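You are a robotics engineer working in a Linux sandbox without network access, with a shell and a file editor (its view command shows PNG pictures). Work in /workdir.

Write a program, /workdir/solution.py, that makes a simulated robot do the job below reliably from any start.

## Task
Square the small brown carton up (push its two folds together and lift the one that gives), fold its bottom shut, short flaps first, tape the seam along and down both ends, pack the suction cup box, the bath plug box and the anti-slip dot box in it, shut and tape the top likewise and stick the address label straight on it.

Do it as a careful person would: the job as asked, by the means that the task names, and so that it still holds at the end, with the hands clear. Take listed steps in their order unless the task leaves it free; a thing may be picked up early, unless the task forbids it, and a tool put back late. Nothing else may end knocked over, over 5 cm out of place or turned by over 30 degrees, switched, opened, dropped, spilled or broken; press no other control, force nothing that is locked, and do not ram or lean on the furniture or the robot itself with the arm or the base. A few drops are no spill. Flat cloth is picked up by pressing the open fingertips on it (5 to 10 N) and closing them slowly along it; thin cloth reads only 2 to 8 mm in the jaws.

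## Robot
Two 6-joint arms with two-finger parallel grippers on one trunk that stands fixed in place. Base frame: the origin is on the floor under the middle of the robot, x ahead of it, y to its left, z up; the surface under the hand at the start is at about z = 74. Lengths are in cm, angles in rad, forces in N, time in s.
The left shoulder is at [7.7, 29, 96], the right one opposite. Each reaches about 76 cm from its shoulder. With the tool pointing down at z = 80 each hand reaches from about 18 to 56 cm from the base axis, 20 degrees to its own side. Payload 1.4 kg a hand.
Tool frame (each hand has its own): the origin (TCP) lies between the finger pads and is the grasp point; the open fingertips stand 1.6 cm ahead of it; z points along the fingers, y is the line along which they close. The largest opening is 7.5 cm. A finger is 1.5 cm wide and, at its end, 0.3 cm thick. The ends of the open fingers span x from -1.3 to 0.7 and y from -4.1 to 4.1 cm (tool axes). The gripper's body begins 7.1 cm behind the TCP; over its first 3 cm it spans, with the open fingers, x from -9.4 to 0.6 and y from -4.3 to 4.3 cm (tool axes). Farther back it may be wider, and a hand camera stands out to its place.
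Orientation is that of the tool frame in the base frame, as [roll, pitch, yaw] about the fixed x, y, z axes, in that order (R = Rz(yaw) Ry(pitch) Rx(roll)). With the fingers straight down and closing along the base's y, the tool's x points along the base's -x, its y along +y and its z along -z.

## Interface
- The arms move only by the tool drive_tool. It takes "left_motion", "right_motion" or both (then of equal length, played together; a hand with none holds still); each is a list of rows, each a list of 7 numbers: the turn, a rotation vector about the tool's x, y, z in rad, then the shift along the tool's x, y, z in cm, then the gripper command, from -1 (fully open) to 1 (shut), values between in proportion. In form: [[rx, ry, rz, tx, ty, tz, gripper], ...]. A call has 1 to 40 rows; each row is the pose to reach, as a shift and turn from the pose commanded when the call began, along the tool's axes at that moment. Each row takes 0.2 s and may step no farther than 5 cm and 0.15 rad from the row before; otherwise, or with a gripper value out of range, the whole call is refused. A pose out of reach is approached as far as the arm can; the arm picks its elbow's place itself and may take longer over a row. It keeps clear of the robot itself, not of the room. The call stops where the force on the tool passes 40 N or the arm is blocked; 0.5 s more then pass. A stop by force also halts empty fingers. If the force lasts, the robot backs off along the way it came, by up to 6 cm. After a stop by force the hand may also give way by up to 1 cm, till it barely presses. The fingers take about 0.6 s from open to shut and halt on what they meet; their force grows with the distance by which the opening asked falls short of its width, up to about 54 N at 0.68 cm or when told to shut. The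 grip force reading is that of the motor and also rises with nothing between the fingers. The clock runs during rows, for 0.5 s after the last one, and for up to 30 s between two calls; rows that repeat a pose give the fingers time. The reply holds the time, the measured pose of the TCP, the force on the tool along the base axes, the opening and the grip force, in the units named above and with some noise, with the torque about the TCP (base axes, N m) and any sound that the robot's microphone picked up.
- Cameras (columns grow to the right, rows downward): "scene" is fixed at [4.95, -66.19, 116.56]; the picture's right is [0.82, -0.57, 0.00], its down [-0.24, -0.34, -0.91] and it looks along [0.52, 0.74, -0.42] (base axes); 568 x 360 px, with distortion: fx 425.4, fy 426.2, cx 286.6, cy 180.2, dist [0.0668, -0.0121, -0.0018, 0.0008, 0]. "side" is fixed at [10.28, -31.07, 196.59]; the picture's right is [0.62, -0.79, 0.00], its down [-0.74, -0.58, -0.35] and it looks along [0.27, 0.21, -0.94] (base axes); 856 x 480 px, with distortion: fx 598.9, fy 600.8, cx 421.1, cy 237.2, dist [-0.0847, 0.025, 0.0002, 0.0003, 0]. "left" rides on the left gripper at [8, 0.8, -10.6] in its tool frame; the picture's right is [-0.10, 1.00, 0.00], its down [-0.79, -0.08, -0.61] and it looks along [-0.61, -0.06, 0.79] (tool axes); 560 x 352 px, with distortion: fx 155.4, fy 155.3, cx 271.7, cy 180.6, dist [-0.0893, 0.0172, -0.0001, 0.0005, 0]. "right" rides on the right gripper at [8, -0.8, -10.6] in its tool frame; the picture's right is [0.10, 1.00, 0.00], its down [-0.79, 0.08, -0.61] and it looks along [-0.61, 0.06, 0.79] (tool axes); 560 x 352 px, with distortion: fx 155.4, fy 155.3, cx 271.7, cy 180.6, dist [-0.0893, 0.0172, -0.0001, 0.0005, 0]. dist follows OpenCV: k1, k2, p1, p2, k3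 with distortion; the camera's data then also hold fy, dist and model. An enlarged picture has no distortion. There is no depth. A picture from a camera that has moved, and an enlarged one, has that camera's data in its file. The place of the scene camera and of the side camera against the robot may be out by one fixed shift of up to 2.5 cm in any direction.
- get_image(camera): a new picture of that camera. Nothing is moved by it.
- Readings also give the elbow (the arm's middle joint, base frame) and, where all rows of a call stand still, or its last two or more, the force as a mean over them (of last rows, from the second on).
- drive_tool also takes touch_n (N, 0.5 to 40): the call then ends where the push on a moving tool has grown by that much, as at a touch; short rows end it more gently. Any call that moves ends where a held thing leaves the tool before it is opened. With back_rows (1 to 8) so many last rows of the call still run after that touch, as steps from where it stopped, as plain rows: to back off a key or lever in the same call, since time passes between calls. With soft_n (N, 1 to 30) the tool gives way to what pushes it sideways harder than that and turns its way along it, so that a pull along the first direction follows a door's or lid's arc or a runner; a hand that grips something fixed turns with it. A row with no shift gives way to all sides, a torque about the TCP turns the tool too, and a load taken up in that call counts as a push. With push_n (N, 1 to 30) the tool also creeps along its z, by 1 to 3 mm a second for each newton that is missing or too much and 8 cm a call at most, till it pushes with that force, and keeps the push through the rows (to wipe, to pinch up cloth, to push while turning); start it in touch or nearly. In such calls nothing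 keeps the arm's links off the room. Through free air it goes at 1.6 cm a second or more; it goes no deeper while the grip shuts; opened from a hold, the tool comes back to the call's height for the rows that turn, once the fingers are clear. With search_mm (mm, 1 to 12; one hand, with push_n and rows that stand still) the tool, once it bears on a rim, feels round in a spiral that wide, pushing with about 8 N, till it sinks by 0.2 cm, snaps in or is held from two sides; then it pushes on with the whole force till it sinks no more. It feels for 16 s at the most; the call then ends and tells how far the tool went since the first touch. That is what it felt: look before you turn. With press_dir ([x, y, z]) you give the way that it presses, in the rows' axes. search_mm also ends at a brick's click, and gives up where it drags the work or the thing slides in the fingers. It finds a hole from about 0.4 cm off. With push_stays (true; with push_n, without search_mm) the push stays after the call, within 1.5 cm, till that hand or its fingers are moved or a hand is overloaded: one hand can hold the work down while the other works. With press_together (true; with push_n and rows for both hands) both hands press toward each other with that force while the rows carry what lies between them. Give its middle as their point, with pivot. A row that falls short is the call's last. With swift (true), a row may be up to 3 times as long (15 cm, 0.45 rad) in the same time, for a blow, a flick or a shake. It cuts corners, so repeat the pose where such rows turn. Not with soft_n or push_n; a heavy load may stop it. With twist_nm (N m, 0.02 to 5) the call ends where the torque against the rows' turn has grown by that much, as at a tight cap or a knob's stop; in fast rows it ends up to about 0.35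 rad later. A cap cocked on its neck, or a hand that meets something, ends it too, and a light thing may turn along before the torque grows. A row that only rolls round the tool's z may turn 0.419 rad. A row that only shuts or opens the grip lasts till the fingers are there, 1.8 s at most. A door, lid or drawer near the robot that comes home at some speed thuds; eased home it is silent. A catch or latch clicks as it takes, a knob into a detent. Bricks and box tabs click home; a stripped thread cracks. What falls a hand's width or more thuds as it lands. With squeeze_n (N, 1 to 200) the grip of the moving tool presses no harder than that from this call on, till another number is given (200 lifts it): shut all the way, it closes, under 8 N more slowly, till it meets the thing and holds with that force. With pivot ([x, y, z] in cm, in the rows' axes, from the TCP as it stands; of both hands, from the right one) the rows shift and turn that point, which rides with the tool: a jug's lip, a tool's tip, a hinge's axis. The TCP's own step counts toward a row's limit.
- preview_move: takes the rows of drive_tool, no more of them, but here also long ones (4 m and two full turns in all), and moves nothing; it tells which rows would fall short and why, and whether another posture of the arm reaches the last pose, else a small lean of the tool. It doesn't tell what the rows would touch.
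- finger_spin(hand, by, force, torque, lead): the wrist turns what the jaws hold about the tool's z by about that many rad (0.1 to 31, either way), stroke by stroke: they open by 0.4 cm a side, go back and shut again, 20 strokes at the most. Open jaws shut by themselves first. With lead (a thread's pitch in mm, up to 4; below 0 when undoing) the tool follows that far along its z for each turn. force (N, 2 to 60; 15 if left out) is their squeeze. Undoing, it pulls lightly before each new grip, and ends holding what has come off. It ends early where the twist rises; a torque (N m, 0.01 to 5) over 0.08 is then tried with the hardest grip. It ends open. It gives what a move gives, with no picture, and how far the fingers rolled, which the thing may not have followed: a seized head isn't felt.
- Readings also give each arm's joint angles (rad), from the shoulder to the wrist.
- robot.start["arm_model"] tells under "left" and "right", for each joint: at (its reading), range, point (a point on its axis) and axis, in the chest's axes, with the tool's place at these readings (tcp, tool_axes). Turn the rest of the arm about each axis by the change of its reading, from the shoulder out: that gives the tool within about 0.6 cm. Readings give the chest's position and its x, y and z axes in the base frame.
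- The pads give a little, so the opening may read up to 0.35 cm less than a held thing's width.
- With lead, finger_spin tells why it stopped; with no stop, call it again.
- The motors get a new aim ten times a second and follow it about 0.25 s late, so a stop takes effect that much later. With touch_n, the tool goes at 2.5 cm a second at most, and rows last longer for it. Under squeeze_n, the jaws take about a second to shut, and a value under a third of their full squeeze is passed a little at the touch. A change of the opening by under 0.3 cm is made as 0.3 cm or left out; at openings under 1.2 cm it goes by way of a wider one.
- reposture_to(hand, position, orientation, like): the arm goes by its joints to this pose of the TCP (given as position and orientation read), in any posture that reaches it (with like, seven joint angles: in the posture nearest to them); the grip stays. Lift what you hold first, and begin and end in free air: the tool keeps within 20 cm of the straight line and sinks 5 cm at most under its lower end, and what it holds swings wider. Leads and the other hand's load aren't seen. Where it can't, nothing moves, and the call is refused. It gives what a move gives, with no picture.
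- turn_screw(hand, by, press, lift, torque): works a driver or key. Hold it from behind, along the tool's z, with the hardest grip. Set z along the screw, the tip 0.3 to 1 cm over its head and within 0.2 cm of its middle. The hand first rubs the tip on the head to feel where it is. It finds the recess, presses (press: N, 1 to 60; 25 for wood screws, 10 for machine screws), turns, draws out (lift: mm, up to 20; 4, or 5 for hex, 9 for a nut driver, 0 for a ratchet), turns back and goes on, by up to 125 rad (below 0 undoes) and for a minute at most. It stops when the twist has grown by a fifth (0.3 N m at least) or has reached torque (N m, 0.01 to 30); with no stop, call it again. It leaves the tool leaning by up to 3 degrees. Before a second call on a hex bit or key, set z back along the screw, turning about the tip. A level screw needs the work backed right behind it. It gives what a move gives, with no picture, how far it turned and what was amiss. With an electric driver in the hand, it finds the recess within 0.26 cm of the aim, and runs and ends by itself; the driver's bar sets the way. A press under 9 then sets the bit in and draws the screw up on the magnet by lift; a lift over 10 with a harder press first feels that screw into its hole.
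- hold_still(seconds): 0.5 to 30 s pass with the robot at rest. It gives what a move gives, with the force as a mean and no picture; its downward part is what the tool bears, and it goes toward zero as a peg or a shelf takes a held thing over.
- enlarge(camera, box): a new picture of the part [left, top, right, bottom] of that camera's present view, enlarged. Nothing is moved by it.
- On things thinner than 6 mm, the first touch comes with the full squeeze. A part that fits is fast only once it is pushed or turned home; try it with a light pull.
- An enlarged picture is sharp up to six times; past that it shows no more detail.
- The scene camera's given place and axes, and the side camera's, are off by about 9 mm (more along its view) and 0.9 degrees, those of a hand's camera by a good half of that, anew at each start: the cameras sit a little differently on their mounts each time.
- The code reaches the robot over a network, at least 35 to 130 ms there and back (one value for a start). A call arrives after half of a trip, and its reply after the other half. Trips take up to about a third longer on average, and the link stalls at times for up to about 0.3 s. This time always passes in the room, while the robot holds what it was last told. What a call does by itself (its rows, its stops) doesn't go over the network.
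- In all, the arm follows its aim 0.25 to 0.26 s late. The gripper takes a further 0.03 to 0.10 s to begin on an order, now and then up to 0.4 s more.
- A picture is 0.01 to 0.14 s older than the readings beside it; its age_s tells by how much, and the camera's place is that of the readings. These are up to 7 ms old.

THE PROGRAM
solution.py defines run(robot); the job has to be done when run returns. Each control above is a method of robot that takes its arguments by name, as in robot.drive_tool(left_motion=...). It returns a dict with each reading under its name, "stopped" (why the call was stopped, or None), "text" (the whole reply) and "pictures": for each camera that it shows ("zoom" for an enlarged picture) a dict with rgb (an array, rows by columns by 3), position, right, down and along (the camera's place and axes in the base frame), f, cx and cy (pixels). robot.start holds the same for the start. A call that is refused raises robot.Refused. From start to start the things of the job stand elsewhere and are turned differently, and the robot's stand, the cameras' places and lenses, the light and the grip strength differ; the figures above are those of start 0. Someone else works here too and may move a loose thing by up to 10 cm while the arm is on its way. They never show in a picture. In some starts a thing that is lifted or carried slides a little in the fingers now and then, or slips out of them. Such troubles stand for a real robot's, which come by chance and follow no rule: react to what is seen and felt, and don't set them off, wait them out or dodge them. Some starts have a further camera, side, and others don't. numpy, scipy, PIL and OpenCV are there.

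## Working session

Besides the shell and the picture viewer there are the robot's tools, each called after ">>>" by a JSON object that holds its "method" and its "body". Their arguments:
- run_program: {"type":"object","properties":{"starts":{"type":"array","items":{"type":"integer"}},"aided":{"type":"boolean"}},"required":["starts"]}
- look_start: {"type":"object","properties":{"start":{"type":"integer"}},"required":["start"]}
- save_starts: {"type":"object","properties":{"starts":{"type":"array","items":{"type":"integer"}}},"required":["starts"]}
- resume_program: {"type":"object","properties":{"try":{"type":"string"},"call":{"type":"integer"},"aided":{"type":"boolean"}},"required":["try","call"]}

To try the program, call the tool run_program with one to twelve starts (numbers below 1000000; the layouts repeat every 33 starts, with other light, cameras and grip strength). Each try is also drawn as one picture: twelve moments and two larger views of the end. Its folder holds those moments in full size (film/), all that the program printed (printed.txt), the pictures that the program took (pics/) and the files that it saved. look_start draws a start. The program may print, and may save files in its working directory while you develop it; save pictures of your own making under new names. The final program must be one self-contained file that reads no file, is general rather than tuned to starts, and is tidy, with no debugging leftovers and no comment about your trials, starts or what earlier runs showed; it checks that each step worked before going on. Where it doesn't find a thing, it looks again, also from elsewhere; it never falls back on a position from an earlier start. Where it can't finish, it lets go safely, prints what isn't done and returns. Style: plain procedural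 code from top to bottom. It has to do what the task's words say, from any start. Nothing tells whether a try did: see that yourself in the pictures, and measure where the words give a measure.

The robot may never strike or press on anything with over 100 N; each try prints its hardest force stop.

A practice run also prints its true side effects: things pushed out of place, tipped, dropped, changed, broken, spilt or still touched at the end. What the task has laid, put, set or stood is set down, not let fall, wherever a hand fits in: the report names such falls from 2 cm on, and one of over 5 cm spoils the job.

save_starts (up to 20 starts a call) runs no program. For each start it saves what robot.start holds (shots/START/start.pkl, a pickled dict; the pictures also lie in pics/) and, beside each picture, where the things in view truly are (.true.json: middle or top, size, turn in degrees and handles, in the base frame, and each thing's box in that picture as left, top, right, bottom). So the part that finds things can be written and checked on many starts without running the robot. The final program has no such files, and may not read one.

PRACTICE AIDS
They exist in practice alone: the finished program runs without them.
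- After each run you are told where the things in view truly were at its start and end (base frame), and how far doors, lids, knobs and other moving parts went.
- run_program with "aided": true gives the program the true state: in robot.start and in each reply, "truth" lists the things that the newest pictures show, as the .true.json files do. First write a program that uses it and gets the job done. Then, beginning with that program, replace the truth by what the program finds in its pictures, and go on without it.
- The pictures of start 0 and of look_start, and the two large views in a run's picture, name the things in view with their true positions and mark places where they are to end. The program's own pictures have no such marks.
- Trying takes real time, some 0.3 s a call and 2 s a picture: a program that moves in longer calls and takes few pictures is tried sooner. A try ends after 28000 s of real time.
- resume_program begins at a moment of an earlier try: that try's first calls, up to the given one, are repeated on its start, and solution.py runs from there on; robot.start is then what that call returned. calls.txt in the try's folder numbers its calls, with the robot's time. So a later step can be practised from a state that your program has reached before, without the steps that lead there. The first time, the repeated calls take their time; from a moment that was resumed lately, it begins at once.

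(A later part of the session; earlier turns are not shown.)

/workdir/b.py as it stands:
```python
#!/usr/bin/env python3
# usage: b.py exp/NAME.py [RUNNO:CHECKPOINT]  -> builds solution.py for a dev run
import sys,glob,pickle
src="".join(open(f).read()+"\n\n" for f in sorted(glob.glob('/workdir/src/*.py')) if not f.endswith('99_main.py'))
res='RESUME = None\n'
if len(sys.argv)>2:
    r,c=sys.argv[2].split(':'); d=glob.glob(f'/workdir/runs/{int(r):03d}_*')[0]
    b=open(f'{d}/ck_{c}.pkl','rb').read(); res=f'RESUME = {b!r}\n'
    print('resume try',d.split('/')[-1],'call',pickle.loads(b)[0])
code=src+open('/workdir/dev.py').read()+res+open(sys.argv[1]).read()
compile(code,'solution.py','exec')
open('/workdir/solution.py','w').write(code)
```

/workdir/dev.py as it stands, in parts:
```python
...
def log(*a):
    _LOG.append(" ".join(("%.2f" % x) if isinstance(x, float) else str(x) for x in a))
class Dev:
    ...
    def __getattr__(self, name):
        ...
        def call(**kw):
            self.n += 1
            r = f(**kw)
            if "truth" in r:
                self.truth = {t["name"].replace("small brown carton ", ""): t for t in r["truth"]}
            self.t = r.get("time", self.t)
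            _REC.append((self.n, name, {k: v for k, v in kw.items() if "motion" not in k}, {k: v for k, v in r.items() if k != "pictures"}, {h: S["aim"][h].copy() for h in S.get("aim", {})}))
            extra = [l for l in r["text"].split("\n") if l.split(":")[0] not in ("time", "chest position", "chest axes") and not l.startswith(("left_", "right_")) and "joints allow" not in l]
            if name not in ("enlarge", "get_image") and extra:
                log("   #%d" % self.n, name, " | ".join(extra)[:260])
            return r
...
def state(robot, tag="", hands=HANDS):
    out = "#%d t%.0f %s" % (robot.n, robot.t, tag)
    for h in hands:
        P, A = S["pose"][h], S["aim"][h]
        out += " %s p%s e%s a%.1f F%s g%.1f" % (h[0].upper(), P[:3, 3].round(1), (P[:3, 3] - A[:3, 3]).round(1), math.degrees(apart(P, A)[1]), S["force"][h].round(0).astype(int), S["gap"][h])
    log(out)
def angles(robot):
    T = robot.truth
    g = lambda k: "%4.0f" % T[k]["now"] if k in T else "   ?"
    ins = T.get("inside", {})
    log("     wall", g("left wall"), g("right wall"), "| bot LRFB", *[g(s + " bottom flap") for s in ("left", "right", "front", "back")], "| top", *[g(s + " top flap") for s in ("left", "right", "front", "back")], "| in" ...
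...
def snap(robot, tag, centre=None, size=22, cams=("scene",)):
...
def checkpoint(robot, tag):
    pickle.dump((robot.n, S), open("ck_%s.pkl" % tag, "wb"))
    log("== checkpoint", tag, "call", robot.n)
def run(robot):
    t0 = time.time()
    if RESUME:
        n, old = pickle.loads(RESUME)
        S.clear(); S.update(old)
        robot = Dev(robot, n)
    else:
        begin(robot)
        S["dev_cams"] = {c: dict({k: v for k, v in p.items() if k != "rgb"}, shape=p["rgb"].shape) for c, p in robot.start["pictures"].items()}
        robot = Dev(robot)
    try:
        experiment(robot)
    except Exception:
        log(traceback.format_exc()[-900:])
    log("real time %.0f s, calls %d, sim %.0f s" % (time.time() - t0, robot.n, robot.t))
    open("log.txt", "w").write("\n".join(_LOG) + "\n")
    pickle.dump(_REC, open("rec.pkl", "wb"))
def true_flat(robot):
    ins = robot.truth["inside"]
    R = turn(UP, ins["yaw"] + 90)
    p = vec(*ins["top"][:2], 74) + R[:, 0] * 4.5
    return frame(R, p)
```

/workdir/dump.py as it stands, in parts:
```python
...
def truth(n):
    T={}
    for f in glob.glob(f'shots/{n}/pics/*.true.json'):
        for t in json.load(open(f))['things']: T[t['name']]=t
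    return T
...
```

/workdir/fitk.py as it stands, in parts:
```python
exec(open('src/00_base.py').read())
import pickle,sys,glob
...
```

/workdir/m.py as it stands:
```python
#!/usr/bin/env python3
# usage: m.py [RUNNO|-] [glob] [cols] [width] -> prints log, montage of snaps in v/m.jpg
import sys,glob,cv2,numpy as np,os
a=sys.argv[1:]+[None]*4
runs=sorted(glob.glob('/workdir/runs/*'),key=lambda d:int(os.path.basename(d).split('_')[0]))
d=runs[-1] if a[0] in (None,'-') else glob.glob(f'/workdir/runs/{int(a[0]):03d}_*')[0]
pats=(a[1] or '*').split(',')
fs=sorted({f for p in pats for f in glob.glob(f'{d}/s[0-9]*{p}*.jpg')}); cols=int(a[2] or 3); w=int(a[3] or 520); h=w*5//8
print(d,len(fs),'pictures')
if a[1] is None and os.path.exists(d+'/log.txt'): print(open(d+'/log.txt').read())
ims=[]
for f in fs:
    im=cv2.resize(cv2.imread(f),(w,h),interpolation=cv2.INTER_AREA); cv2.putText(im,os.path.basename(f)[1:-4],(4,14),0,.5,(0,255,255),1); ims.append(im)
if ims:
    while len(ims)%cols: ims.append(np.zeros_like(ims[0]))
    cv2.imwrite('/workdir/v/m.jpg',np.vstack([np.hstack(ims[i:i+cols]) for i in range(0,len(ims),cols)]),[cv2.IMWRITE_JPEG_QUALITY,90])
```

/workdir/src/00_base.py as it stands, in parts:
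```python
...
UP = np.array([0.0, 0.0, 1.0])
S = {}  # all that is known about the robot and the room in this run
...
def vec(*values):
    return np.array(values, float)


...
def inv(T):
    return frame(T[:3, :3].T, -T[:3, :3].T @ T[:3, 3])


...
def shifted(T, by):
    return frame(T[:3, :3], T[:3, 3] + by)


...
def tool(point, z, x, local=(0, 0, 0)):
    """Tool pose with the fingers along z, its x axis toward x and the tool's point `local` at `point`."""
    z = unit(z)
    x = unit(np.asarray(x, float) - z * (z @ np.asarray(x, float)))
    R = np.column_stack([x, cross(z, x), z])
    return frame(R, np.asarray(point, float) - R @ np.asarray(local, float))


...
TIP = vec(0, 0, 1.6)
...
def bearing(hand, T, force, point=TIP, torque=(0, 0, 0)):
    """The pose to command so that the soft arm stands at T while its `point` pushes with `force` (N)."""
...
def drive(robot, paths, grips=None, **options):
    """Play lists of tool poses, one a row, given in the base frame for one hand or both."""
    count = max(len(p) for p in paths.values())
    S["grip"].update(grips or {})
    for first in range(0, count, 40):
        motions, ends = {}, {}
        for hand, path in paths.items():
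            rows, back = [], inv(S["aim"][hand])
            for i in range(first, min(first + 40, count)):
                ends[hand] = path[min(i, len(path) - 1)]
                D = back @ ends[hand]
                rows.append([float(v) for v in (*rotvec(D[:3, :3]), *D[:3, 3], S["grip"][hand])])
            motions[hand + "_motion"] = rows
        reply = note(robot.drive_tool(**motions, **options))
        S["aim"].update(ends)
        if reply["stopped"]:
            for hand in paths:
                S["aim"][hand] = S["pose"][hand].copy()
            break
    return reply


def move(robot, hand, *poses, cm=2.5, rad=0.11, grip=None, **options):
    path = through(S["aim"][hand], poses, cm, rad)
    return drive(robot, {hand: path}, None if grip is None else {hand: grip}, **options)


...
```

```bash
cd /workdir; python3 - <<'E'
s=open('src/00_base.py').read()
s=s.replace('''        if reply["stopped"]:
''','''        if reply["stopped"] or "out of reach" in reply["text"]:
''')
open('src/00_base.py','w').write(s)
E
cat > exp/e9.py <<'E'
def experiment(robot):
    F = true_flat(robot)
    def tp(p, lean, out=0):
        a = math.radians(lean)
        return F @ tool(p, (math.tan(math.radians(out)), math.sin(a), -math.cos(a)), (-1, 0, 0), TIP)
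    X = 0
    def arc(a, r=12, off=0.7):
        c, s = math.cos(math.radians(a)), math.sin(math.radians(a))
        return tp((X, -11 - r * c - off * s, 0.35 + r * s - off * c), min(25, 10 + a * 0.2), 10)
    move(robot, "right", tp((X, -27, 18), 10, 20), arc(30, 15)); state(robot, "again"); angles(robot)
    move(robot, "right", *[arc(a, 13) for a in np.arange(40, 111, 10)], cm=1); state(robot, "110"); angles(robot)
    move(robot, "left", shifted(S["aim"]["left"], vec(0, 4, 1)), tp((-3, 30, 18), -20)); state(robot, "left away"); angles(robot)
    for top in (130, 150, 168):
        F = true_flat(robot)
        w = robot.truth["left wall"]["now"]
        for a in np.arange(w, top + 1, 10):
            move(robot, "right", arc(a, 11, 0.3), cm=1); F = true_flat(robot)
        move(robot, "right", arc(top, 11, 0.3), cm=1); state(robot, "over%d" % top, ["right"]); angles(robot)
        snap(robot, "over", size=25)
        F = true_flat(robot)
        move(robot, "right", *[arc(a, 11) for a in np.arange(top, 50, -10)], cm=1); robot.hold_still(seconds=2); angles(robot)
        snap(robot, "rest", size=25)
        checkpoint(robot, "rest%d" % top)
E
./b.py exp/e9.py 11:free
```

```text
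resume try 011_start0 call 29
```

>>> {"method": "resume_program", "body": {"try": "011_start0", "call": 29, "aided": true}}

```text
start 0: the program ran to its end; ended at 49 s after 0 calls; force stops 0; side effects: none; picture: runs/012_start0/film.png
truly, at the start (base frame, cm): suction cup box middle [30.2, 14.2, 75.8], turned -61.0 degrees; small brown carton inside top [39.8, -7.0, 81.8], turned -87.0 degrees; bath plug box middle [47.3, 17.1, 75.5], turned 116.0 degrees; anti-slip dot box middle [32.8, 26.1, 75.3], turned 164.0 degrees; address label middle [60.8, 14.3, 81.5], turned -78.0 degrees; small brown carton left bottom flap middle [35.6, -3.7, 74.8], turned to 0.0 degrees (shut 90.0, open 0.0); small brown carton front bottom flap middle [35.4, -7.3, 74.2], turned to 0.0 degrees (shut 90.0, open 0.0); small brown carton back bottom flap middle [36.1, -22.2, 75.1], turned to 0.0 degrees (shut 90.0, open 0.0); small brown carton left wall middle [44.1, -3.3, 74.8], turned to 2.0 degrees (shut 90.0, open 0.0); small brown carton right bottom flap middle [36.6, -25.7, 74.4], turned to -0.0 degrees (shut 90.0, open 0.0); small brown carton back wall middle [44.9, -21.8, 75.1], turned to 178.0 degrees (shut 90.0, open 0.0); small brown carton right wall middle [45.1, -25.3, 74.4], turned to 2.0 degrees (shut 90.0, open 0.0); small brown carton left top flap middle [52.6, -2.9, 74.8], turned to 0.0 degrees (shut 90.0, open 0.0); small brown carton front top flap middle [53.1, -6.4, 74.2], turned to 0.0 degrees (shut 90.0, open 0.0); small brown carton back top flap middle [53.8, -21.4, 75.1], turned to 0.0 degrees (shut 90.0, open 0.0); label feeder middle [64.1, 15.0, 77.7], turned -78.0 degrees
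truly, at the end (base frame, cm): small brown carton middle [43.6, -7.5, 74.2], turned -91.0 degrees; suction cup box middle [30.2, 14.2, 75.8], turned -61.0 degrees; small brown carton inside top [39.2, -7.5, 81.8], turned -91.0 degrees; bath plug box middle [47.9, 18.0, 75.5], turned 117.0 degrees; anti-slip dot box middle [32.8, 26.1, 75.3], turned 164.0 degrees; address label middle [60.8, 14.3, 81.5], turned -78.0 degrees; small brown carton left wall middle [43.7, -1.6, 79.9], turned to 46.0 degrees (shut 90.0, open 0.0); small brown carton back wall middle [43.5, -18.0, 85.3], turned to 134.0 degrees (shut 90.0, open 0.0); small brown carton left bottom flap middle [35.2, -1.5, 79.9], turned to -0.0 degrees (shut 90.0, open 0.0); small brown carton back bottom flap middle [34.6, -17.8, 85.3], turned to 0.0 degrees (shut 90.0, open 0.0); small brown carton left top flap middle [52.2, -1.7, 79.9], turned to -0.0 degrees (shut 90.0, open 0.0); small brown carton back top flap middle [52.3, -18.1, 85.3], turned to 0.1 degrees (shut 90.0, open 0.0); small brown carton front bottom flap middle [34.7, -7.4, 74.2], turned to 0.5 degrees (shut 90.0, open 0.0); small brown carton front top flap middle [52.5, -7.7, 74.3], turned to 1.2 degrees (shut 90.0, open 0.0); small brown carton right wall middle [43.4, -23.9, 79.6], turned to 46.0 degrees (shut 90.0, open 0.0); small brown carton right bottom flap middle [34.9, -23.8, 79.6], turned to -0.0 degrees (shut 90.0, open 0.0)
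truly, parts that move: small brown carton left bottom flap turns from 90 (shut) to 0 (open) degrees: 0 at the start, 0 to 0 on the way, -0 at the end; small brown carton front bottom flap turns from 90 (shut) to 0 (open) degrees: 0 at the start, 0 to 0.5 on the way, 0.5 at the end; small brown carton back bottom flap turns from 90 (shut) to 0 (open) degrees: 0 at the start, 0 to 0 on the way, 0 at the end; small brown carton left wall turns from 90 (shut) to 0 (open) degrees: 2 at the start, 2 to 107 on the way, 46 at the end; small brown carton right bottom flap turns from 90 (shut) to 0 (open) degrees: -0 at the start, -0 to -0 on the way, -0 at the end; small brown carton back wall turns from 90 (shut) to 0 (open) degrees: 178 at the start, 73 to 178 on the way, 134 at the end; small brown carton right wall turns from 90 (shut) to 0 (open) degrees: 2 at the start, 2 to 107 on the way, 46 at the end; small brown carton left top flap turns from 90 (shut) to 0 (open) degrees: 0 at the start, 0 to 0 on the way, -0 at the end
```

```bash
cd /workdir; ./m.py
```

```text
/workdir/runs/012_start0 0 pictures
Traceback (most recent call last):
  File "solution.py", line 316, in run
    experiment(robot)
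    ~~~~~~~~~~^^^^^^^
  File "solution.py", line 329, in experiment
    F = true_flat(robot)
  File "solution.py", line 323, in true_flat
    ins = robot.truth["inside"]
          ~~~~~~~~~~~^^^^^^^^^^
KeyError: 'inside'

real time 0 s, calls 29, sim 49 s
```

```bash
cd /workdir; python3 - <<'E'
s=open('dev.py').read()
s=s.replace('''        robot = Dev(robot, n)
''','''        robot = Dev(robot, n)
        if not robot.truth:
            robot.preview_move(left_motion=[[0, 0, 0, 0, 0, 0, S["grip"]["left"]]])
''')
s=s.replace('''if name not in ("enlarge", "get_image") and extra:''','''if name not in ("enlarge", "get_image", "preview_move") and extra:''')
open('dev.py','w').write(s)
E
./b.py exp/e9.py 11:free
```

```text
resume try 011_start0 call 29
```

>>> {"method": "resume_program", "body": {"try": "011_start0", "call": 29, "aided": true}}

```text
start 0: the program ran to its end; ended at 102 s after 40 calls; force stops 0; side effects: order cups on the floor; order carton right is still touched; picture: runs/013_start0/film.png
truly, at the start (base frame, cm): suction cup box middle [30.2, 14.2, 75.8], turned -61.0 degrees; small brown carton inside top [39.8, -7.0, 81.8], turned -87.0 degrees; bath plug box middle [47.3, 17.1, 75.5], turned 116.0 degrees; anti-slip dot box middle [32.8, 26.1, 75.3], turned 164.0 degrees; address label middle [60.8, 14.3, 81.5], turned -78.0 degrees; small brown carton left bottom flap middle [35.6, -3.7, 74.8], turned to 0.0 degrees (shut 90.0, open 0.0); small brown carton front bottom flap middle [35.4, -7.3, 74.2], turned to 0.0 degrees (shut 90.0, open 0.0); small brown carton back bottom flap middle [36.1, -22.2, 75.1], turned to 0.0 degrees (shut 90.0, open 0.0); small brown carton left wall middle [44.1, -3.3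, 74.8], turned to 2.0 degrees (shut 90.0, open 0.0); small brown carton right bottom flap middle [36.6, -25.7, 74.4], turned to -0.0 degrees (shut 90.0, open 0.0); small brown carton back wall middle [44.9, -21.8, 75.1], turned to 178.0 degrees (shut 90.0, open 0.0); small brown carton right wall middle [45.1, -25.3, 74.4], turned to 2.0 degrees (shut 90.0, open 0.0); small brown carton left top flap middle [52.6, -2.9, 74.8], turned to 0.0 degrees (shut 90.0, open 0.0); small brown carton front top flap middle [53.1, -6.4, 74.2], turned to 0.0 degrees (shut 90.0, open 0.0); small brown carton back top flap middle [53.8, -21.4, 75.1], turned to 0.0 degrees (shut 90.0, open 0.0); label feeder middle [64.1, 15.0, 77.7], turned -78.0 degrees
truly, at the end (base frame, cm): small brown carton middle [38.9, 30.3, 74.5], turned -80.0 degrees; suction cup box middle [34.7, -0.2, 1.8], turned -126.0 degrees; small brown carton inside top [34.5, 29.8, 82.2], turned -80.0 degrees; bath plug box middle [43.6, 46.5, 75.5], turned 100.0 degrees; anti-slip dot box middle [30.6, 42.6, 75.3], turned -169.0 degrees; address label middle [60.8, 14.3, 81.5], turned -78.0 degrees; small brown carton right wall middle [41.0, 18.6, 82.6], turned to 82.5 degrees (shut 90.0, open 0.0); small brown carton back wall middle [39.1, 28.9, 89.8], turned to 97.5 degrees (shut 90.0, open 0.0); small brown carton right bottom flap middle [32.6, 17.1, 82.5], turned to -0.0 degrees (shut 90.0, open 0.0); small brown carton right top flap middle [49.3, 20.1, 82.5], turned to -0.0 degrees (shut 90.0, open 0.0); small brown carton back top flap middle [47.9, 30.5, 89.8], turned to 0.1 degrees (shut 90.0, open 0.0); small brown carton back bottom flap middle [30.4, 27.4, 89.8], turned to 0.0 degrees (shut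 90.0, open 0.0); small brown carton front bottom flap middle [30.2, 28.8, 74.6], turned to 0.5 degrees (shut 90.0, open 0.0); small brown carton front top flap middle [47.6, 31.9, 74.6], turned to 1.1 degrees (shut 90.0, open 0.0); small brown carton left wall middle [37.1, 40.6, 81.9], turned to 82.5 degrees (shut 90.0, open 0.0); small brown carton left top flap middle [45.4, 42.1, 81.9], turned to 0.0 degrees (shut 90.0, open 0.0)
truly, parts that move: small brown carton left bottom flap turns from 90 (shut) to 0 (open) degrees: 0 at the start, 0 to 1.2 on the way, 1.2 at the end; small brown carton front bottom flap turns from 90 (shut) to 0 (open) degrees: 0 at the start, 0 to 0.5 on the way, 0.5 at the end; small brown carton back bottom flap turns from 90 (shut) to 0 (open) degrees: 0 at the start, 0 to 0 on the way, 0 at the end; small brown carton left wall turns from 90 (shut) to 0 (open) degrees: 2 at the start, 2 to 99.9 on the way, 82.5 at the end; small brown carton right bottom flap turns from 90 (shut) to 0 (open) degrees: -0 at the start, -0 to -0 on the way, -0 at the end; small brown carton back wall turns from 90 (shut) to 0 (open) degrees: 178 at the start, 80.1 to 178 on the way, 97.5 at the end; small brown carton right wall turns from 90 (shut) to 0 (open) degrees: 2 at the start, 2 to 99.9 on the way, 82.5 at the end; small brown carton left top flap turns from 90 (shut) to 0 (open) degrees: 0 at the start, 0 to 0 on the way, 0 at the end
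```

```bash
cd /workdir; ./m.py
```

```text
/workdir/runs/013_start0 6 pictures
#30 t53 again L p[41.8  6.2 74.7] e[0.6 0.4 0.6] a1.7 F[0 1 1] g0.0 R p[ 42.9 -32.6  83.1] e[-0.1 -0.2  0.3] a0.7 F[-4  1  0] g0.0
     wall   46   46 | bot LRFB   -0   -0    0    0 | top   -0   -0    ?    0 | in [39.2, -7.5, 81.8] -91.00
#31 t58 110 L p[41.8  6.2 74.7] e[0.6 0.3 0.6] a1.6 F[-1  2  2] g0.0 R p[ 42.9 -16.2  88.1] e[-0.4 -0.7 -0.1] a1.0 F[ 0 -2  0] g0.0
     wall  100  100 | bot LRFB   -0   -0    0    0 | top   -0   -0    ?    0 | in [39.4, -6.3, 82.2] -91.00
#32 t62 left away L p[41.  22.6 93. ] e[-0.3 -0.4 -0.6] a1.3 F[-3 -1 -1] g0.0 R p[ 42.9 -16.1  88.1] e[-0.4 -0.6 -0.2] a1.0 F[ 0  0 -2] g0.0
     wall   73   73 | bot LRFB    0   -0    0    0 | top   -0   -0    ?    0 | in [38.7, -0.5, 81.9] -88.00
   #39 drive_tool heard: thud
#39 t74 over130 R p[41.9 15.4 85. ] e[ 0.3 -0.2  0.6] a1.1 F[-4 -4 -1] g0.0
     wall   84   84 | bot LRFB    1   -0    0    0 | top    ?   -0    1    0 | in [35.4, 26.7, 81.9] -77.00
   #41 drive_tool right hand out of reach, approached as far as the arm can: row 2 (row 2: the arm can't take that pose from this posture; short by 1.0 cm and 0.0 rad)
     wall   84   84 | bot LRFB    1   -0    0    0 | top    ?   -0    1    0 | in [35.2, 27.4, 81.9] -77.00
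== checkpoint rest130 call 43
   #44 drive_tool right hand out of reach, approached as far as the arm can: row 2 (row 2: the arm can't take that pose from this posture; short by 0.9 cm and 0.017 rad)
   #45 drive_tool right hand out of reach, approached as far as the arm can: row 1 (row 1: the arm can't take that pose from this posture; short by 0.6 cm and 0.0 rad)
   #46 drive_tool right hand out of reach, approached as far as the arm can: row 1 (row 1: the arm can't take that pose from this posture; short by 0.8 cm and 0.0 rad)
   #47 drive_tool right hand out of reach, approached as far as the arm can: row 1 (row 1: the arm can't take that pose from this posture; short by 0.7 cm and 0.0 rad)
   #48 drive_tool right hand out of reach, approached as far as the arm can: row 1 (row 1: the arm can't take that pose from this posture; short by 0.5 cm and 0.0 rad)
   #49 drive_tool right hand out of reach, approached as far as the arm can: row 1 (row 1: the arm can't take that pose from this posture; short by 0.8 cm and 0.0 rad)
   #50 drive_tool right hand out of reach, approached as far as the arm can: row 1 (row 1: the arm can't take that pose from this posture; short by 0.7 cm and 0.0 rad)
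   #51 drive_tool right hand out of reach, approached as far as the arm can: row 1 (row 1: the arm can't take that pose from this posture; short by 0.7 cm and 0.0 rad)
#51 t85 over150 R p[40.7 16.7 85.1] e[0. 0. 0.] a0.0 F[ 1 -1  0] g0.0
     wall   84   84 | bot LRFB    ?   -0    0    0 | top    0   -0    1    0 | in [34.7, 28.2, 81.9] -79.00
   #53 drive_tool right hand out of reach, approached as far as the arm can: row 1 (row 1: the arm can't take that pose from this posture; short by 0.7 cm and 0.0 rad)
     wall   84   84 | bot LRFB    ?   -0    0    0 | top    0   -0    1    0 | in [34.6, 28.3, 81.9] -79.00
== checkpoint rest150 call 55
   #57 drive_tool right hand out of reach, approached as far as the arm can: row 1 (row 1: the arm can't take that pose from this posture; short by 0.6 cm and 0.0 rad)
   #58 drive_tool right hand out of reach, approached as far as the arm can: row 1 (row 1: the arm can't take that pose from this posture; short by 0.8 cm and 0.0 rad)
   #59 drive_tool right hand out of reach, approached as far as the arm can: row 1 (row 1: the arm can't take that pose from this posture; short by 0.6 cm and 0.0 rad)
   #60 drive_tool right hand out of reach, approached as far as the arm can: row 1 (row 1: the arm can't take that pose from this posture; short by 0.8 cm and 0.0 rad)
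   #61 drive_tool right hand out of reach, approached as far as the arm can: row 1 (row 1: the arm can't take that pose from this posture; short by 0.8 cm and 0.0 rad)
   #62 drive_tool right hand out of reach, approached as far as the arm can: row 1 (row 1: the arm can't take that pose from this posture; short by 0.8 cm and 0.0 rad)
   #63 drive_tool right hand out of reach, approached as far as the arm can: row 1 (row 1: the arm can't take that pose from this posture; short by 0.7 cm and 0.0 rad)
   #64 drive_tool right hand out of reach, approached as far as the arm can: row 1 (row 1: the arm can't take that pose from this posture; short by 0.7 cm and 0.0 rad)
   #65 drive_tool right hand out of reach, approached as far as the arm can: row 1 (row 1: the arm can't take that pose from this posture; short by 0.7 cm and 0.0 rad)
#65 t98 over168 R p[40.3 17.9 85.6] e[0. 0. 0.] a0.0 F[-1 -1  0] g0.0
     wall   82   82 | bot LRFB    ?   -0    0    0 | top    0   -0    1    0 | in [34.6, 29.6, 82.2] -80.00
   #67 drive_tool right hand out of reach, approached as far as the arm can: row 1 (row 1: the arm can't take that pose from this posture; short by 0.7 cm and 0.0 rad)
     wall   82   82 | bot LRFB    ?   -0    0    0 | top    0   -0    1    0 | in [34.5, 29.8, 82.2] -80.00
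== checkpoint rest168 call 69
real time 63 s, calls 69, sim 102 s
```

```bash
cd /workdir; cat > exp/e9.py <<'E'
def experiment(robot):
    F = true_flat(robot)
    def tp(p, lean, out=0):
        a = math.radians(lean)
        return F @ tool(p, (math.tan(math.radians(out)), math.sin(a), -math.cos(a)), (-1, 0, 0), TIP)
    X = 0
    def arc(a, r=12, off=0.7):
        c, s = math.cos(math.radians(a)), math.sin(math.radians(a))
        return tp((X, -11 - r * c - off * s, 0.35 + r * s - off * c), min(25, 10 + a * 0.2), 10)
    move(robot, "right", tp((X, -27, 18), 10, 20), arc(30, 15))
    move(robot, "right", *[arc(a, 13.5) for a in np.arange(40, 111, 10)], cm=1); state(robot, "110"); angles(robot)
    F = true_flat(robot)
    def top(a, d, n):
        c, s = math.cos(math.radians(a)), math.sin(math.radians(a))
        return bearing("right", tp((X, -11 - 15 * c + d, 0.7 + 15 * s), 25, 10), -UP * n + F[:3, 1] * n * 0.15)
    A = S["aim"]["right"]
    drive(robot, {"right": [shifted(A, vec(0, 0, 4)), shifted(A, vec(0, 3, 4)), shifted(A, vec(0, 3, 0))]}); state(robot, "hop", ["right"]); angles(robot)
    w = robot.truth["left wall"]["now"]; F = true_flat(robot)
    d = (inv(F) @ S["pose"]["right"] @ np.r_[TIP, 1])[1] + 11 + 15 * math.cos(math.radians(w)); log("d", d)
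    move(robot, "right", *[top(a, d, 7) for a in np.arange(w, 101, 5)], cm=1); state(robot, "100", ["right"]); angles(robot)
    move(robot, "left", shifted(S["aim"]["left"], vec(0, 4, 1)), tp((-8, 35, 18), -20)); state(robot, "left away"); angles(robot)
    checkpoint(robot, "pressed")
    w = 100
    for to in (125, 145, 165):
        move(robot, "right", *[top(a, d, 6) for a in np.arange(w, to + 1, 5)], cm=1); state(robot, "over%d" % to, ["right"]); angles(robot)
        snap(robot, "over", size=25)
        move(robot, "right", shifted(S["pose"]["right"], vec(0, -1, 1)), tp((X, -7, 18), 25, 10), cm=1); robot.hold_still(seconds=3); angles(robot)
        snap(robot, "rest", size=25)
        checkpoint(robot, "rest%d" % to)
        w = robot.truth["left wall"]["now"]; F = true_flat(robot); d = 4
        if w < 68: break
        move(robot, "right", shifted(top(w, d, 0), UP * 2), top(w, d, 3), cm=1); angles(robot)
E
./b.py exp/e9.py 11:free
```

```text
resume try 011_start0 call 29
```

>>> {"method": "resume_program", "body": {"try": "011_start0", "call": 29, "aided": true}}

```text
start 0: the program ran to its end; ended at 60 s after 3 calls; force stops 0; side effects: order carton right is still touched; order carton left is still touched; order plug is still touched; picture: runs/014_start0/film.png
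truly, at the start (base frame, cm): suction cup box middle [30.2, 14.2, 75.8], turned -61.0 degrees; small brown carton inside top [39.8, -7.0, 81.8], turned -87.0 degrees; bath plug box middle [47.3, 17.1, 75.5], turned 116.0 degrees; anti-slip dot box middle [32.8, 26.1, 75.3], turned 164.0 degrees; address label middle [60.8, 14.3, 81.5], turned -78.0 degrees; small brown carton left bottom flap middle [35.6, -3.7, 74.8], turned to 0.0 degrees (shut 90.0, open 0.0); small brown carton front bottom flap middle [35.4, -7.3, 74.2], turned to 0.0 degrees (shut 90.0, open 0.0); small brown carton back bottom flap middle [36.1, -22.2, 75.1], turned to 0.0 degrees (shut 90.0, open 0.0); small brown carton left wall middle [44.1, -3.3, 74.8], turned to 2.0 degrees (shut 90.0, open 0.0); small brown carton right bottom flap middle [36.6, -25.7, 74.4], turned to -0.0 degrees (shut 90.0, open 0.0); small brown carton back wall middle [44.9, -21.8, 75.1], turned to 178.0 degrees (shut 90.0, open 0.0); small brown carton right wall middle [45.1, -25.3, 74.4], turned to 2.0 degrees (shut 90.0, open 0.0); small brown carton left top flap middle [52.6, -2.9, 74.8], turned to 0.0 degrees (shut 90.0, open 0.0); small brown carton front top flap middle [53.1, -6.4, 74.2], turned to 0.0 degrees (shut 90.0, open 0.0); small brown carton back top flap middle [53.8, -21.4, 75.1], turned to 0.0 degrees (shut 90.0, open 0.0); label feeder middle [64.1, 15.0, 77.7], turned -78.0 degrees
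truly, at the end (base frame, cm): small brown carton middle [43.8, -6.3, 75.3], turned -91.0 degrees; suction cup box middle [30.2, 14.2, 75.8], turned -61.0 degrees; small brown carton inside top [39.6, -5.7, 83.1], turned -91.0 degrees; bath plug box middle [47.8, 17.9, 75.5], turned 118.0 degrees; anti-slip dot box middle [32.8, 26.1, 75.3], turned 164.0 degrees; address label middle [60.8, 14.3, 81.5], turned -78.0 degrees; small brown carton right wall middle [43.9, -14.3, 83.2], turned to 110.7 degrees (shut 90.0, open 0.0); small brown carton left wall middle [44.3, 8.0, 81.4], turned to 110.7 degrees (shut 90.0, open 0.0); small brown carton left bottom flap middle [35.8, 8.2, 81.7], turned to -0.0 degrees (shut 90.0, open 0.0); small brown carton right bottom flap middle [35.4, -14.1, 83.5], turned to -0.0 degrees (shut 90.0, open 0.0); small brown carton right top flap middle [52.4, -14.4, 82.9], turned to -0.0 degrees (shut 90.0, open 0.0); small brown carton left top flap middle [52.8, 7.8, 81.0], turned to -0.0 degrees (shut 90.0, open 0.0); small brown carton back wall middle [44.4, 0.1, 89.2], turned to 69.3 degrees (shut 90.0, open 0.0); small brown carton front bottom flap middle [34.9, -6.2, 75.7], turned to 0.5 degrees (shut 90.0, open 0.0); small brown carton back bottom flap middle [35.5, 0.3, 89.6], turned to 0.0 degrees (shut 90.0, open 0.0); small brown carton back top flap middle [53.3, -0.1, 88.9], turned to 0.1 degrees (shut 90.0, open 0.0)
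truly, parts that move: small brown carton left bottom flap turns from 90 (shut) to 0 (open) degrees: 0 at the start, 0 to 0 on the way, -0 at the end; small brown carton front bottom flap turns from 90 (shut) to 0 (open) degrees: 0 at the start, 0 to 0.5 on the way, 0.5 at the end; small brown carton back bottom flap turns from 90 (shut) to 0 (open) degrees: 0 at the start, 0 to 0 on the way, 0 at the end; small brown carton left wall turns from 90 (shut) to 0 (open) degrees: 2 at the start, 2 to 110.7 on the way, 110.7 at the end; small brown carton right bottom flap turns from 90 (shut) to 0 (open) degrees: -0 at the start, -0 to -0 on the way, -0 at the end; small brown carton back wall turns from 90 (shut) to 0 (open) degrees: 178 at the start, 69.3 to 178 on the way, 69.3 at the end; small brown carton right wall turns from 90 (shut) to 0 (open) degrees: 2 at the start, 2 to 110.7 on the way, 110.7 at the end; small brown carton left top flap turns from 90 (shut) to 0 (open) degrees: 0 at the start, 0 to 0 on the way, -0 at the end
```

```bash
cd /workdir; ./m.py
```

```text
/workdir/runs/014_start0 0 pictures
#31 t58 110 L p[41.8  6.2 74.6] e[0.6 0.3 0.6] a1.6 F[-1  1  1] g0.0 R p[ 43.  -15.9  88.5] e[-0.3 -0.6 -0.2] a1.0 F[-1 -2  0] g0.0
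     wall  101  101 | bot LRFB   -0   -0    0    0 | top   -0   -0    ?    0 | in [39.4, -6.3, 82.2] -91.00
#32 t60 hop R p[ 43.2 -12.8  89.5] e[-0.1 -0.5  0.8] a1.1 F[ 2 -2  1] g0.0
     wall  111  111 | bot LRFB   -0   -0    0    0 | top   -0   -0    ?    0 | in [39.6, -5.7, 83.1] -91.00
d -0.67
Traceback (most recent call last):
  File "solution.py", line 318, in run
    experiment(robot)
    ~~~~~~~~~~^^^^^^^
  File "solution.py", line 349, in experiment
    move(robot, "right", *[top(a, d, 7) for a in np.arange(w, 101, 5)], cm=1); state(robot, "100", ["right"]); angles(robot)
    ~~~~^^^^^^^^^^^^^^^^^^^^^^^^^^^^^^^^^^^^^^^^^^^^^^^^^^^^^^^^^^^^^^^^^^^^^
  File "solution.py", line 215, in move
    return drive(robot, {hand: path}, None if grip is None else {hand: grip}, **options)
  File "solution.py", line 210, in drive
    return reply
           ^^^^^
UnboundLocalError: cannot access local variable 'reply' where it is not associated with a value

real time 9 s, calls 32, sim 60 s
```

```bash
cd /workdir; cat > exp/e9.py <<'E'
def experiment(robot):
    F = true_flat(robot)
    WING = vec(-2.2, 0, -0.4)
    def arc(a, n=0, gap=0):
        c, s = math.cos(math.radians(a)), math.sin(math.radians(a))
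        T = F @ tool((0, -11 - 15 * c - gap, 0.7 + 15 * s), (0.15, 0, -1), (-0.3, -1, 0), WING)
        return bearing("right", T, F[:3, :3] @ (vec(0, s, c) * (1.5 if gap == 0 else 0) + vec(0, c, -s) * n), WING)
    move(robot, "right", shifted(arc(46, 0, 3), UP * 6), arc(46, 0, 3)); state(robot, "again"); angles(robot)
    move(robot, "right", *[arc(a, max(0, a - 70) / 8) for a in np.arange(45, 111, 5)], cm=1); state(robot, "110"); angles(robot)
    snap(robot, "110", size=25)
    move(robot, "left", shifted(S["aim"]["left"], vec(0, 4, 1)), F @ tool((-8, 35, 18), -UP, (-1, 0, 0))); state(robot, "left away"); angles(robot)
    checkpoint(robot, "pressed")
    w = 110
    for to in (130, 145, 165):
        move(robot, "right", *[arc(a, 4 * math.sin(math.radians(a))**2) for a in np.arange(w, to + 1, 5)], cm=1); state(robot, "over%d" % to, ["right"]); angles(robot)
        snap(robot, "over", size=25)
        move(robot, "right", *[arc(a, 0, 0.5) for a in np.arange(to, 60, -5)], cm=1); robot.hold_still(seconds=3); angles(robot)
        snap(robot, "rest", size=25)
        checkpoint(robot, "rest%d" % to)
        w = robot.truth["left wall"]["now"]; F = true_flat(robot)
        if w < 68: break
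        move(robot, "right", arc(w, 0, 2), arc(w, 4), cm=1); angles(robot)
E
./b.py exp/e9.py 11:free
```

```text
resume try 011_start0 call 29
```

>>> {"method": "resume_program", "body": {"try": "011_start0", "call": 29, "aided": true}}

```text
start 0: the program ran to its end; ended at 75 s after 9 calls; force stops 0; side effects: none; picture: runs/015_start0/film.png
truly, at the start (base frame, cm): suction cup box middle [30.2, 14.2, 75.8], turned -61.0 degrees; small brown carton inside top [39.8, -7.0, 81.8], turned -87.0 degrees; bath plug box middle [47.3, 17.1, 75.5], turned 116.0 degrees; anti-slip dot box middle [32.8, 26.1, 75.3], turned 164.0 degrees; address label middle [60.8, 14.3, 81.5], turned -78.0 degrees; small brown carton left bottom flap middle [35.6, -3.7, 74.8], turned to 0.0 degrees (shut 90.0, open 0.0); small brown carton front bottom flap middle [35.4, -7.3, 74.2], turned to 0.0 degrees (shut 90.0, open 0.0); small brown carton back bottom flap middle [36.1, -22.2, 75.1], turned to 0.0 degrees (shut 90.0, open 0.0); small brown carton left wall middle [44.1, -3.3, 74.8], turned to 2.0 degrees (shut 90.0, open 0.0); small brown carton right bottom flap middle [36.6, -25.7, 74.4], turned to -0.0 degrees (shut 90.0, open 0.0); small brown carton back wall middle [44.9, -21.8, 75.1], turned to 178.0 degrees (shut 90.0, open 0.0); small brown carton right wall middle [45.1, -25.3, 74.4], turned to 2.0 degrees (shut 90.0, open 0.0); small brown carton left top flap middle [52.6, -2.9, 74.8], turned to 0.0 degrees (shut 90.0, open 0.0); small brown carton front top flap middle [53.1, -6.4, 74.2], turned to 0.0 degrees (shut 90.0, open 0.0); small brown carton back top flap middle [53.8, -21.4, 75.1], turned to 0.0 degrees (shut 90.0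, open 0.0); label feeder middle [64.1, 15.0, 77.7], turned -78.0 degrees
truly, at the end (base frame, cm): small brown carton middle [44.1, -1.8, 74.2], turned -90.0 degrees; suction cup box middle [30.0, 14.5, 75.8], turned -61.0 degrees; small brown carton inside top [39.7, -1.7, 81.8], turned -90.0 degrees; bath plug box middle [47.7, 19.9, 75.5], turned 116.0 degrees; anti-slip dot box middle [32.8, 26.1, 75.3], turned 164.0 degrees; address label middle [60.8, 14.3, 81.5], turned -78.0 degrees; small brown carton right wall middle [44.1, -16.9, 80.6], turned to 57.7 degrees (shut 90.0, open 0.0); small brown carton right bottom flap middle [35.6, -16.9, 80.6], turned to -0.0 degrees (shut 90.0, open 0.0); small brown carton right top flap middle [52.6, -16.9, 80.6], turned to -0.0 degrees (shut 90.0, open 0.0); small brown carton back wall middle [44.1, -9.7, 87.2], turned to 122.3 degrees (shut 90.0, open 0.0); small brown carton back bottom flap middle [35.2, -9.7, 87.2], turned to 0.0 degrees (shut 90.0, open 0.0); small brown carton back top flap middle [53.0, -9.7, 87.2], turned to 0.1 degrees (shut 90.0, open 0.0); small brown carton left bottom flap middle [35.6, 5.4, 80.8], turned to 0.9 degrees (shut 90.0, open 0.0); small brown carton left wall middle [44.1, 5.4, 80.8], turned to 57.7 degrees (shut 90.0, open 0.0); blue tape gun middle [56.2, -48.0, 76.9], turned 12.0 degrees; leaflet middle [69.0, -14.7, 87.3], turned -87.0 degrees
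truly, parts that move: small brown carton left bottom flap turns from 90 (shut) to 0 (open) degrees: 0 at the start, 0 to 0.9 on the way, 0.9 at the end; small brown carton front bottom flap turns from 90 (shut) to 0 (open) degrees: 0 at the start, 0 to 0.5 on the way, 0.5 at the end; small brown carton back bottom flap turns from 90 (shut) to 0 (open) degrees: 0 at the start, 0 to 0 on the way, 0 at the end; small brown carton left wall turns from 90 (shut) to 0 (open) degrees: 2 at the start, 2 to 116.5 on the way, 57.7 at the end; small brown carton right bottom flap turns from 90 (shut) to 0 (open) degrees: -0 at the start, -0 to -0 on the way, -0 at the end; small brown carton back wall turns from 90 (shut) to 0 (open) degrees: 178 at the start, 63.5 to 178 on the way, 122.3 at the end; small brown carton right wall turns from 90 (shut) to 0 (open) degrees: 2 at the start, 2 to 116.5 on the way, 57.7 at the end; small brown carton left top flap turns from 90 (shut) to 0 (open) degrees: 0 at the start, 0 to 0 on the way, -0 at the end
```

```bash
cd /workdir; ./m.py
```

```text
/workdir/runs/015_start0 3 pictures
#30 t53 again L p[41.8  6.2 74.7] e[0.6 0.3 0.6] a1.7 F[0 1 1] g0.0 R p[ 42.8 -33.8  85.5] e[0.2 0.3 0.5] a0.7 F[0 1 1] g0.0
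     wall   46   46 | bot LRFB   -0   -0    0    0 | top   -0   -0    1    ? | in [39.2, -7.5, 81.8] -91.00
#31 t60 110 L p[41.8  6.2 74.7] e[0.6 0.3 0.6] a1.6 F[-1  2  3] g0.0 R p[ 43.  -16.5  90.3] e[ 0.9 -0.6  3.4] a4.6 F[-3 -2 12] g0.0
     wall   97   97 | bot LRFB   -0   -0    0    0 | top   -0   -0    ?    0 | in [39.2, -6.3, 82.0] -91.00
#33 t63 left away L p[36.  27.2 91.4] e[-0.3 -0.3 -0.7] a1.1 F[ 0  0 -2] g0.0 R p[ 43.  -16.5  90.2] e[ 0.9 -0.6  3.4] a4.6 F[-3 -1 12] g0.0
     wall   96   96 | bot LRFB   -0   -0    0    0 | top    ?   -0    1    0 | in [39.2, -6.2, 81.8] -91.00
== checkpoint pressed call 33
#34 t65 over130 R p[ 42.7 -12.   85.8] e[ 0.2 -0.6  0.9] a1.3 F[-2 -2  2] g0.0
     wall  116  116 | bot LRFB    1   -0    0    0 | top    ?   -0    1    0 | in [39.3, -3.4, 81.8] -91.00
     wall   58   58 | bot LRFB    1   -0    ?    0 | top    ?   -0    ?    0 | in [39.7, -1.7, 81.8] -90.00
== checkpoint rest130 call 38
real time 21 s, calls 38, sim 75 s
```

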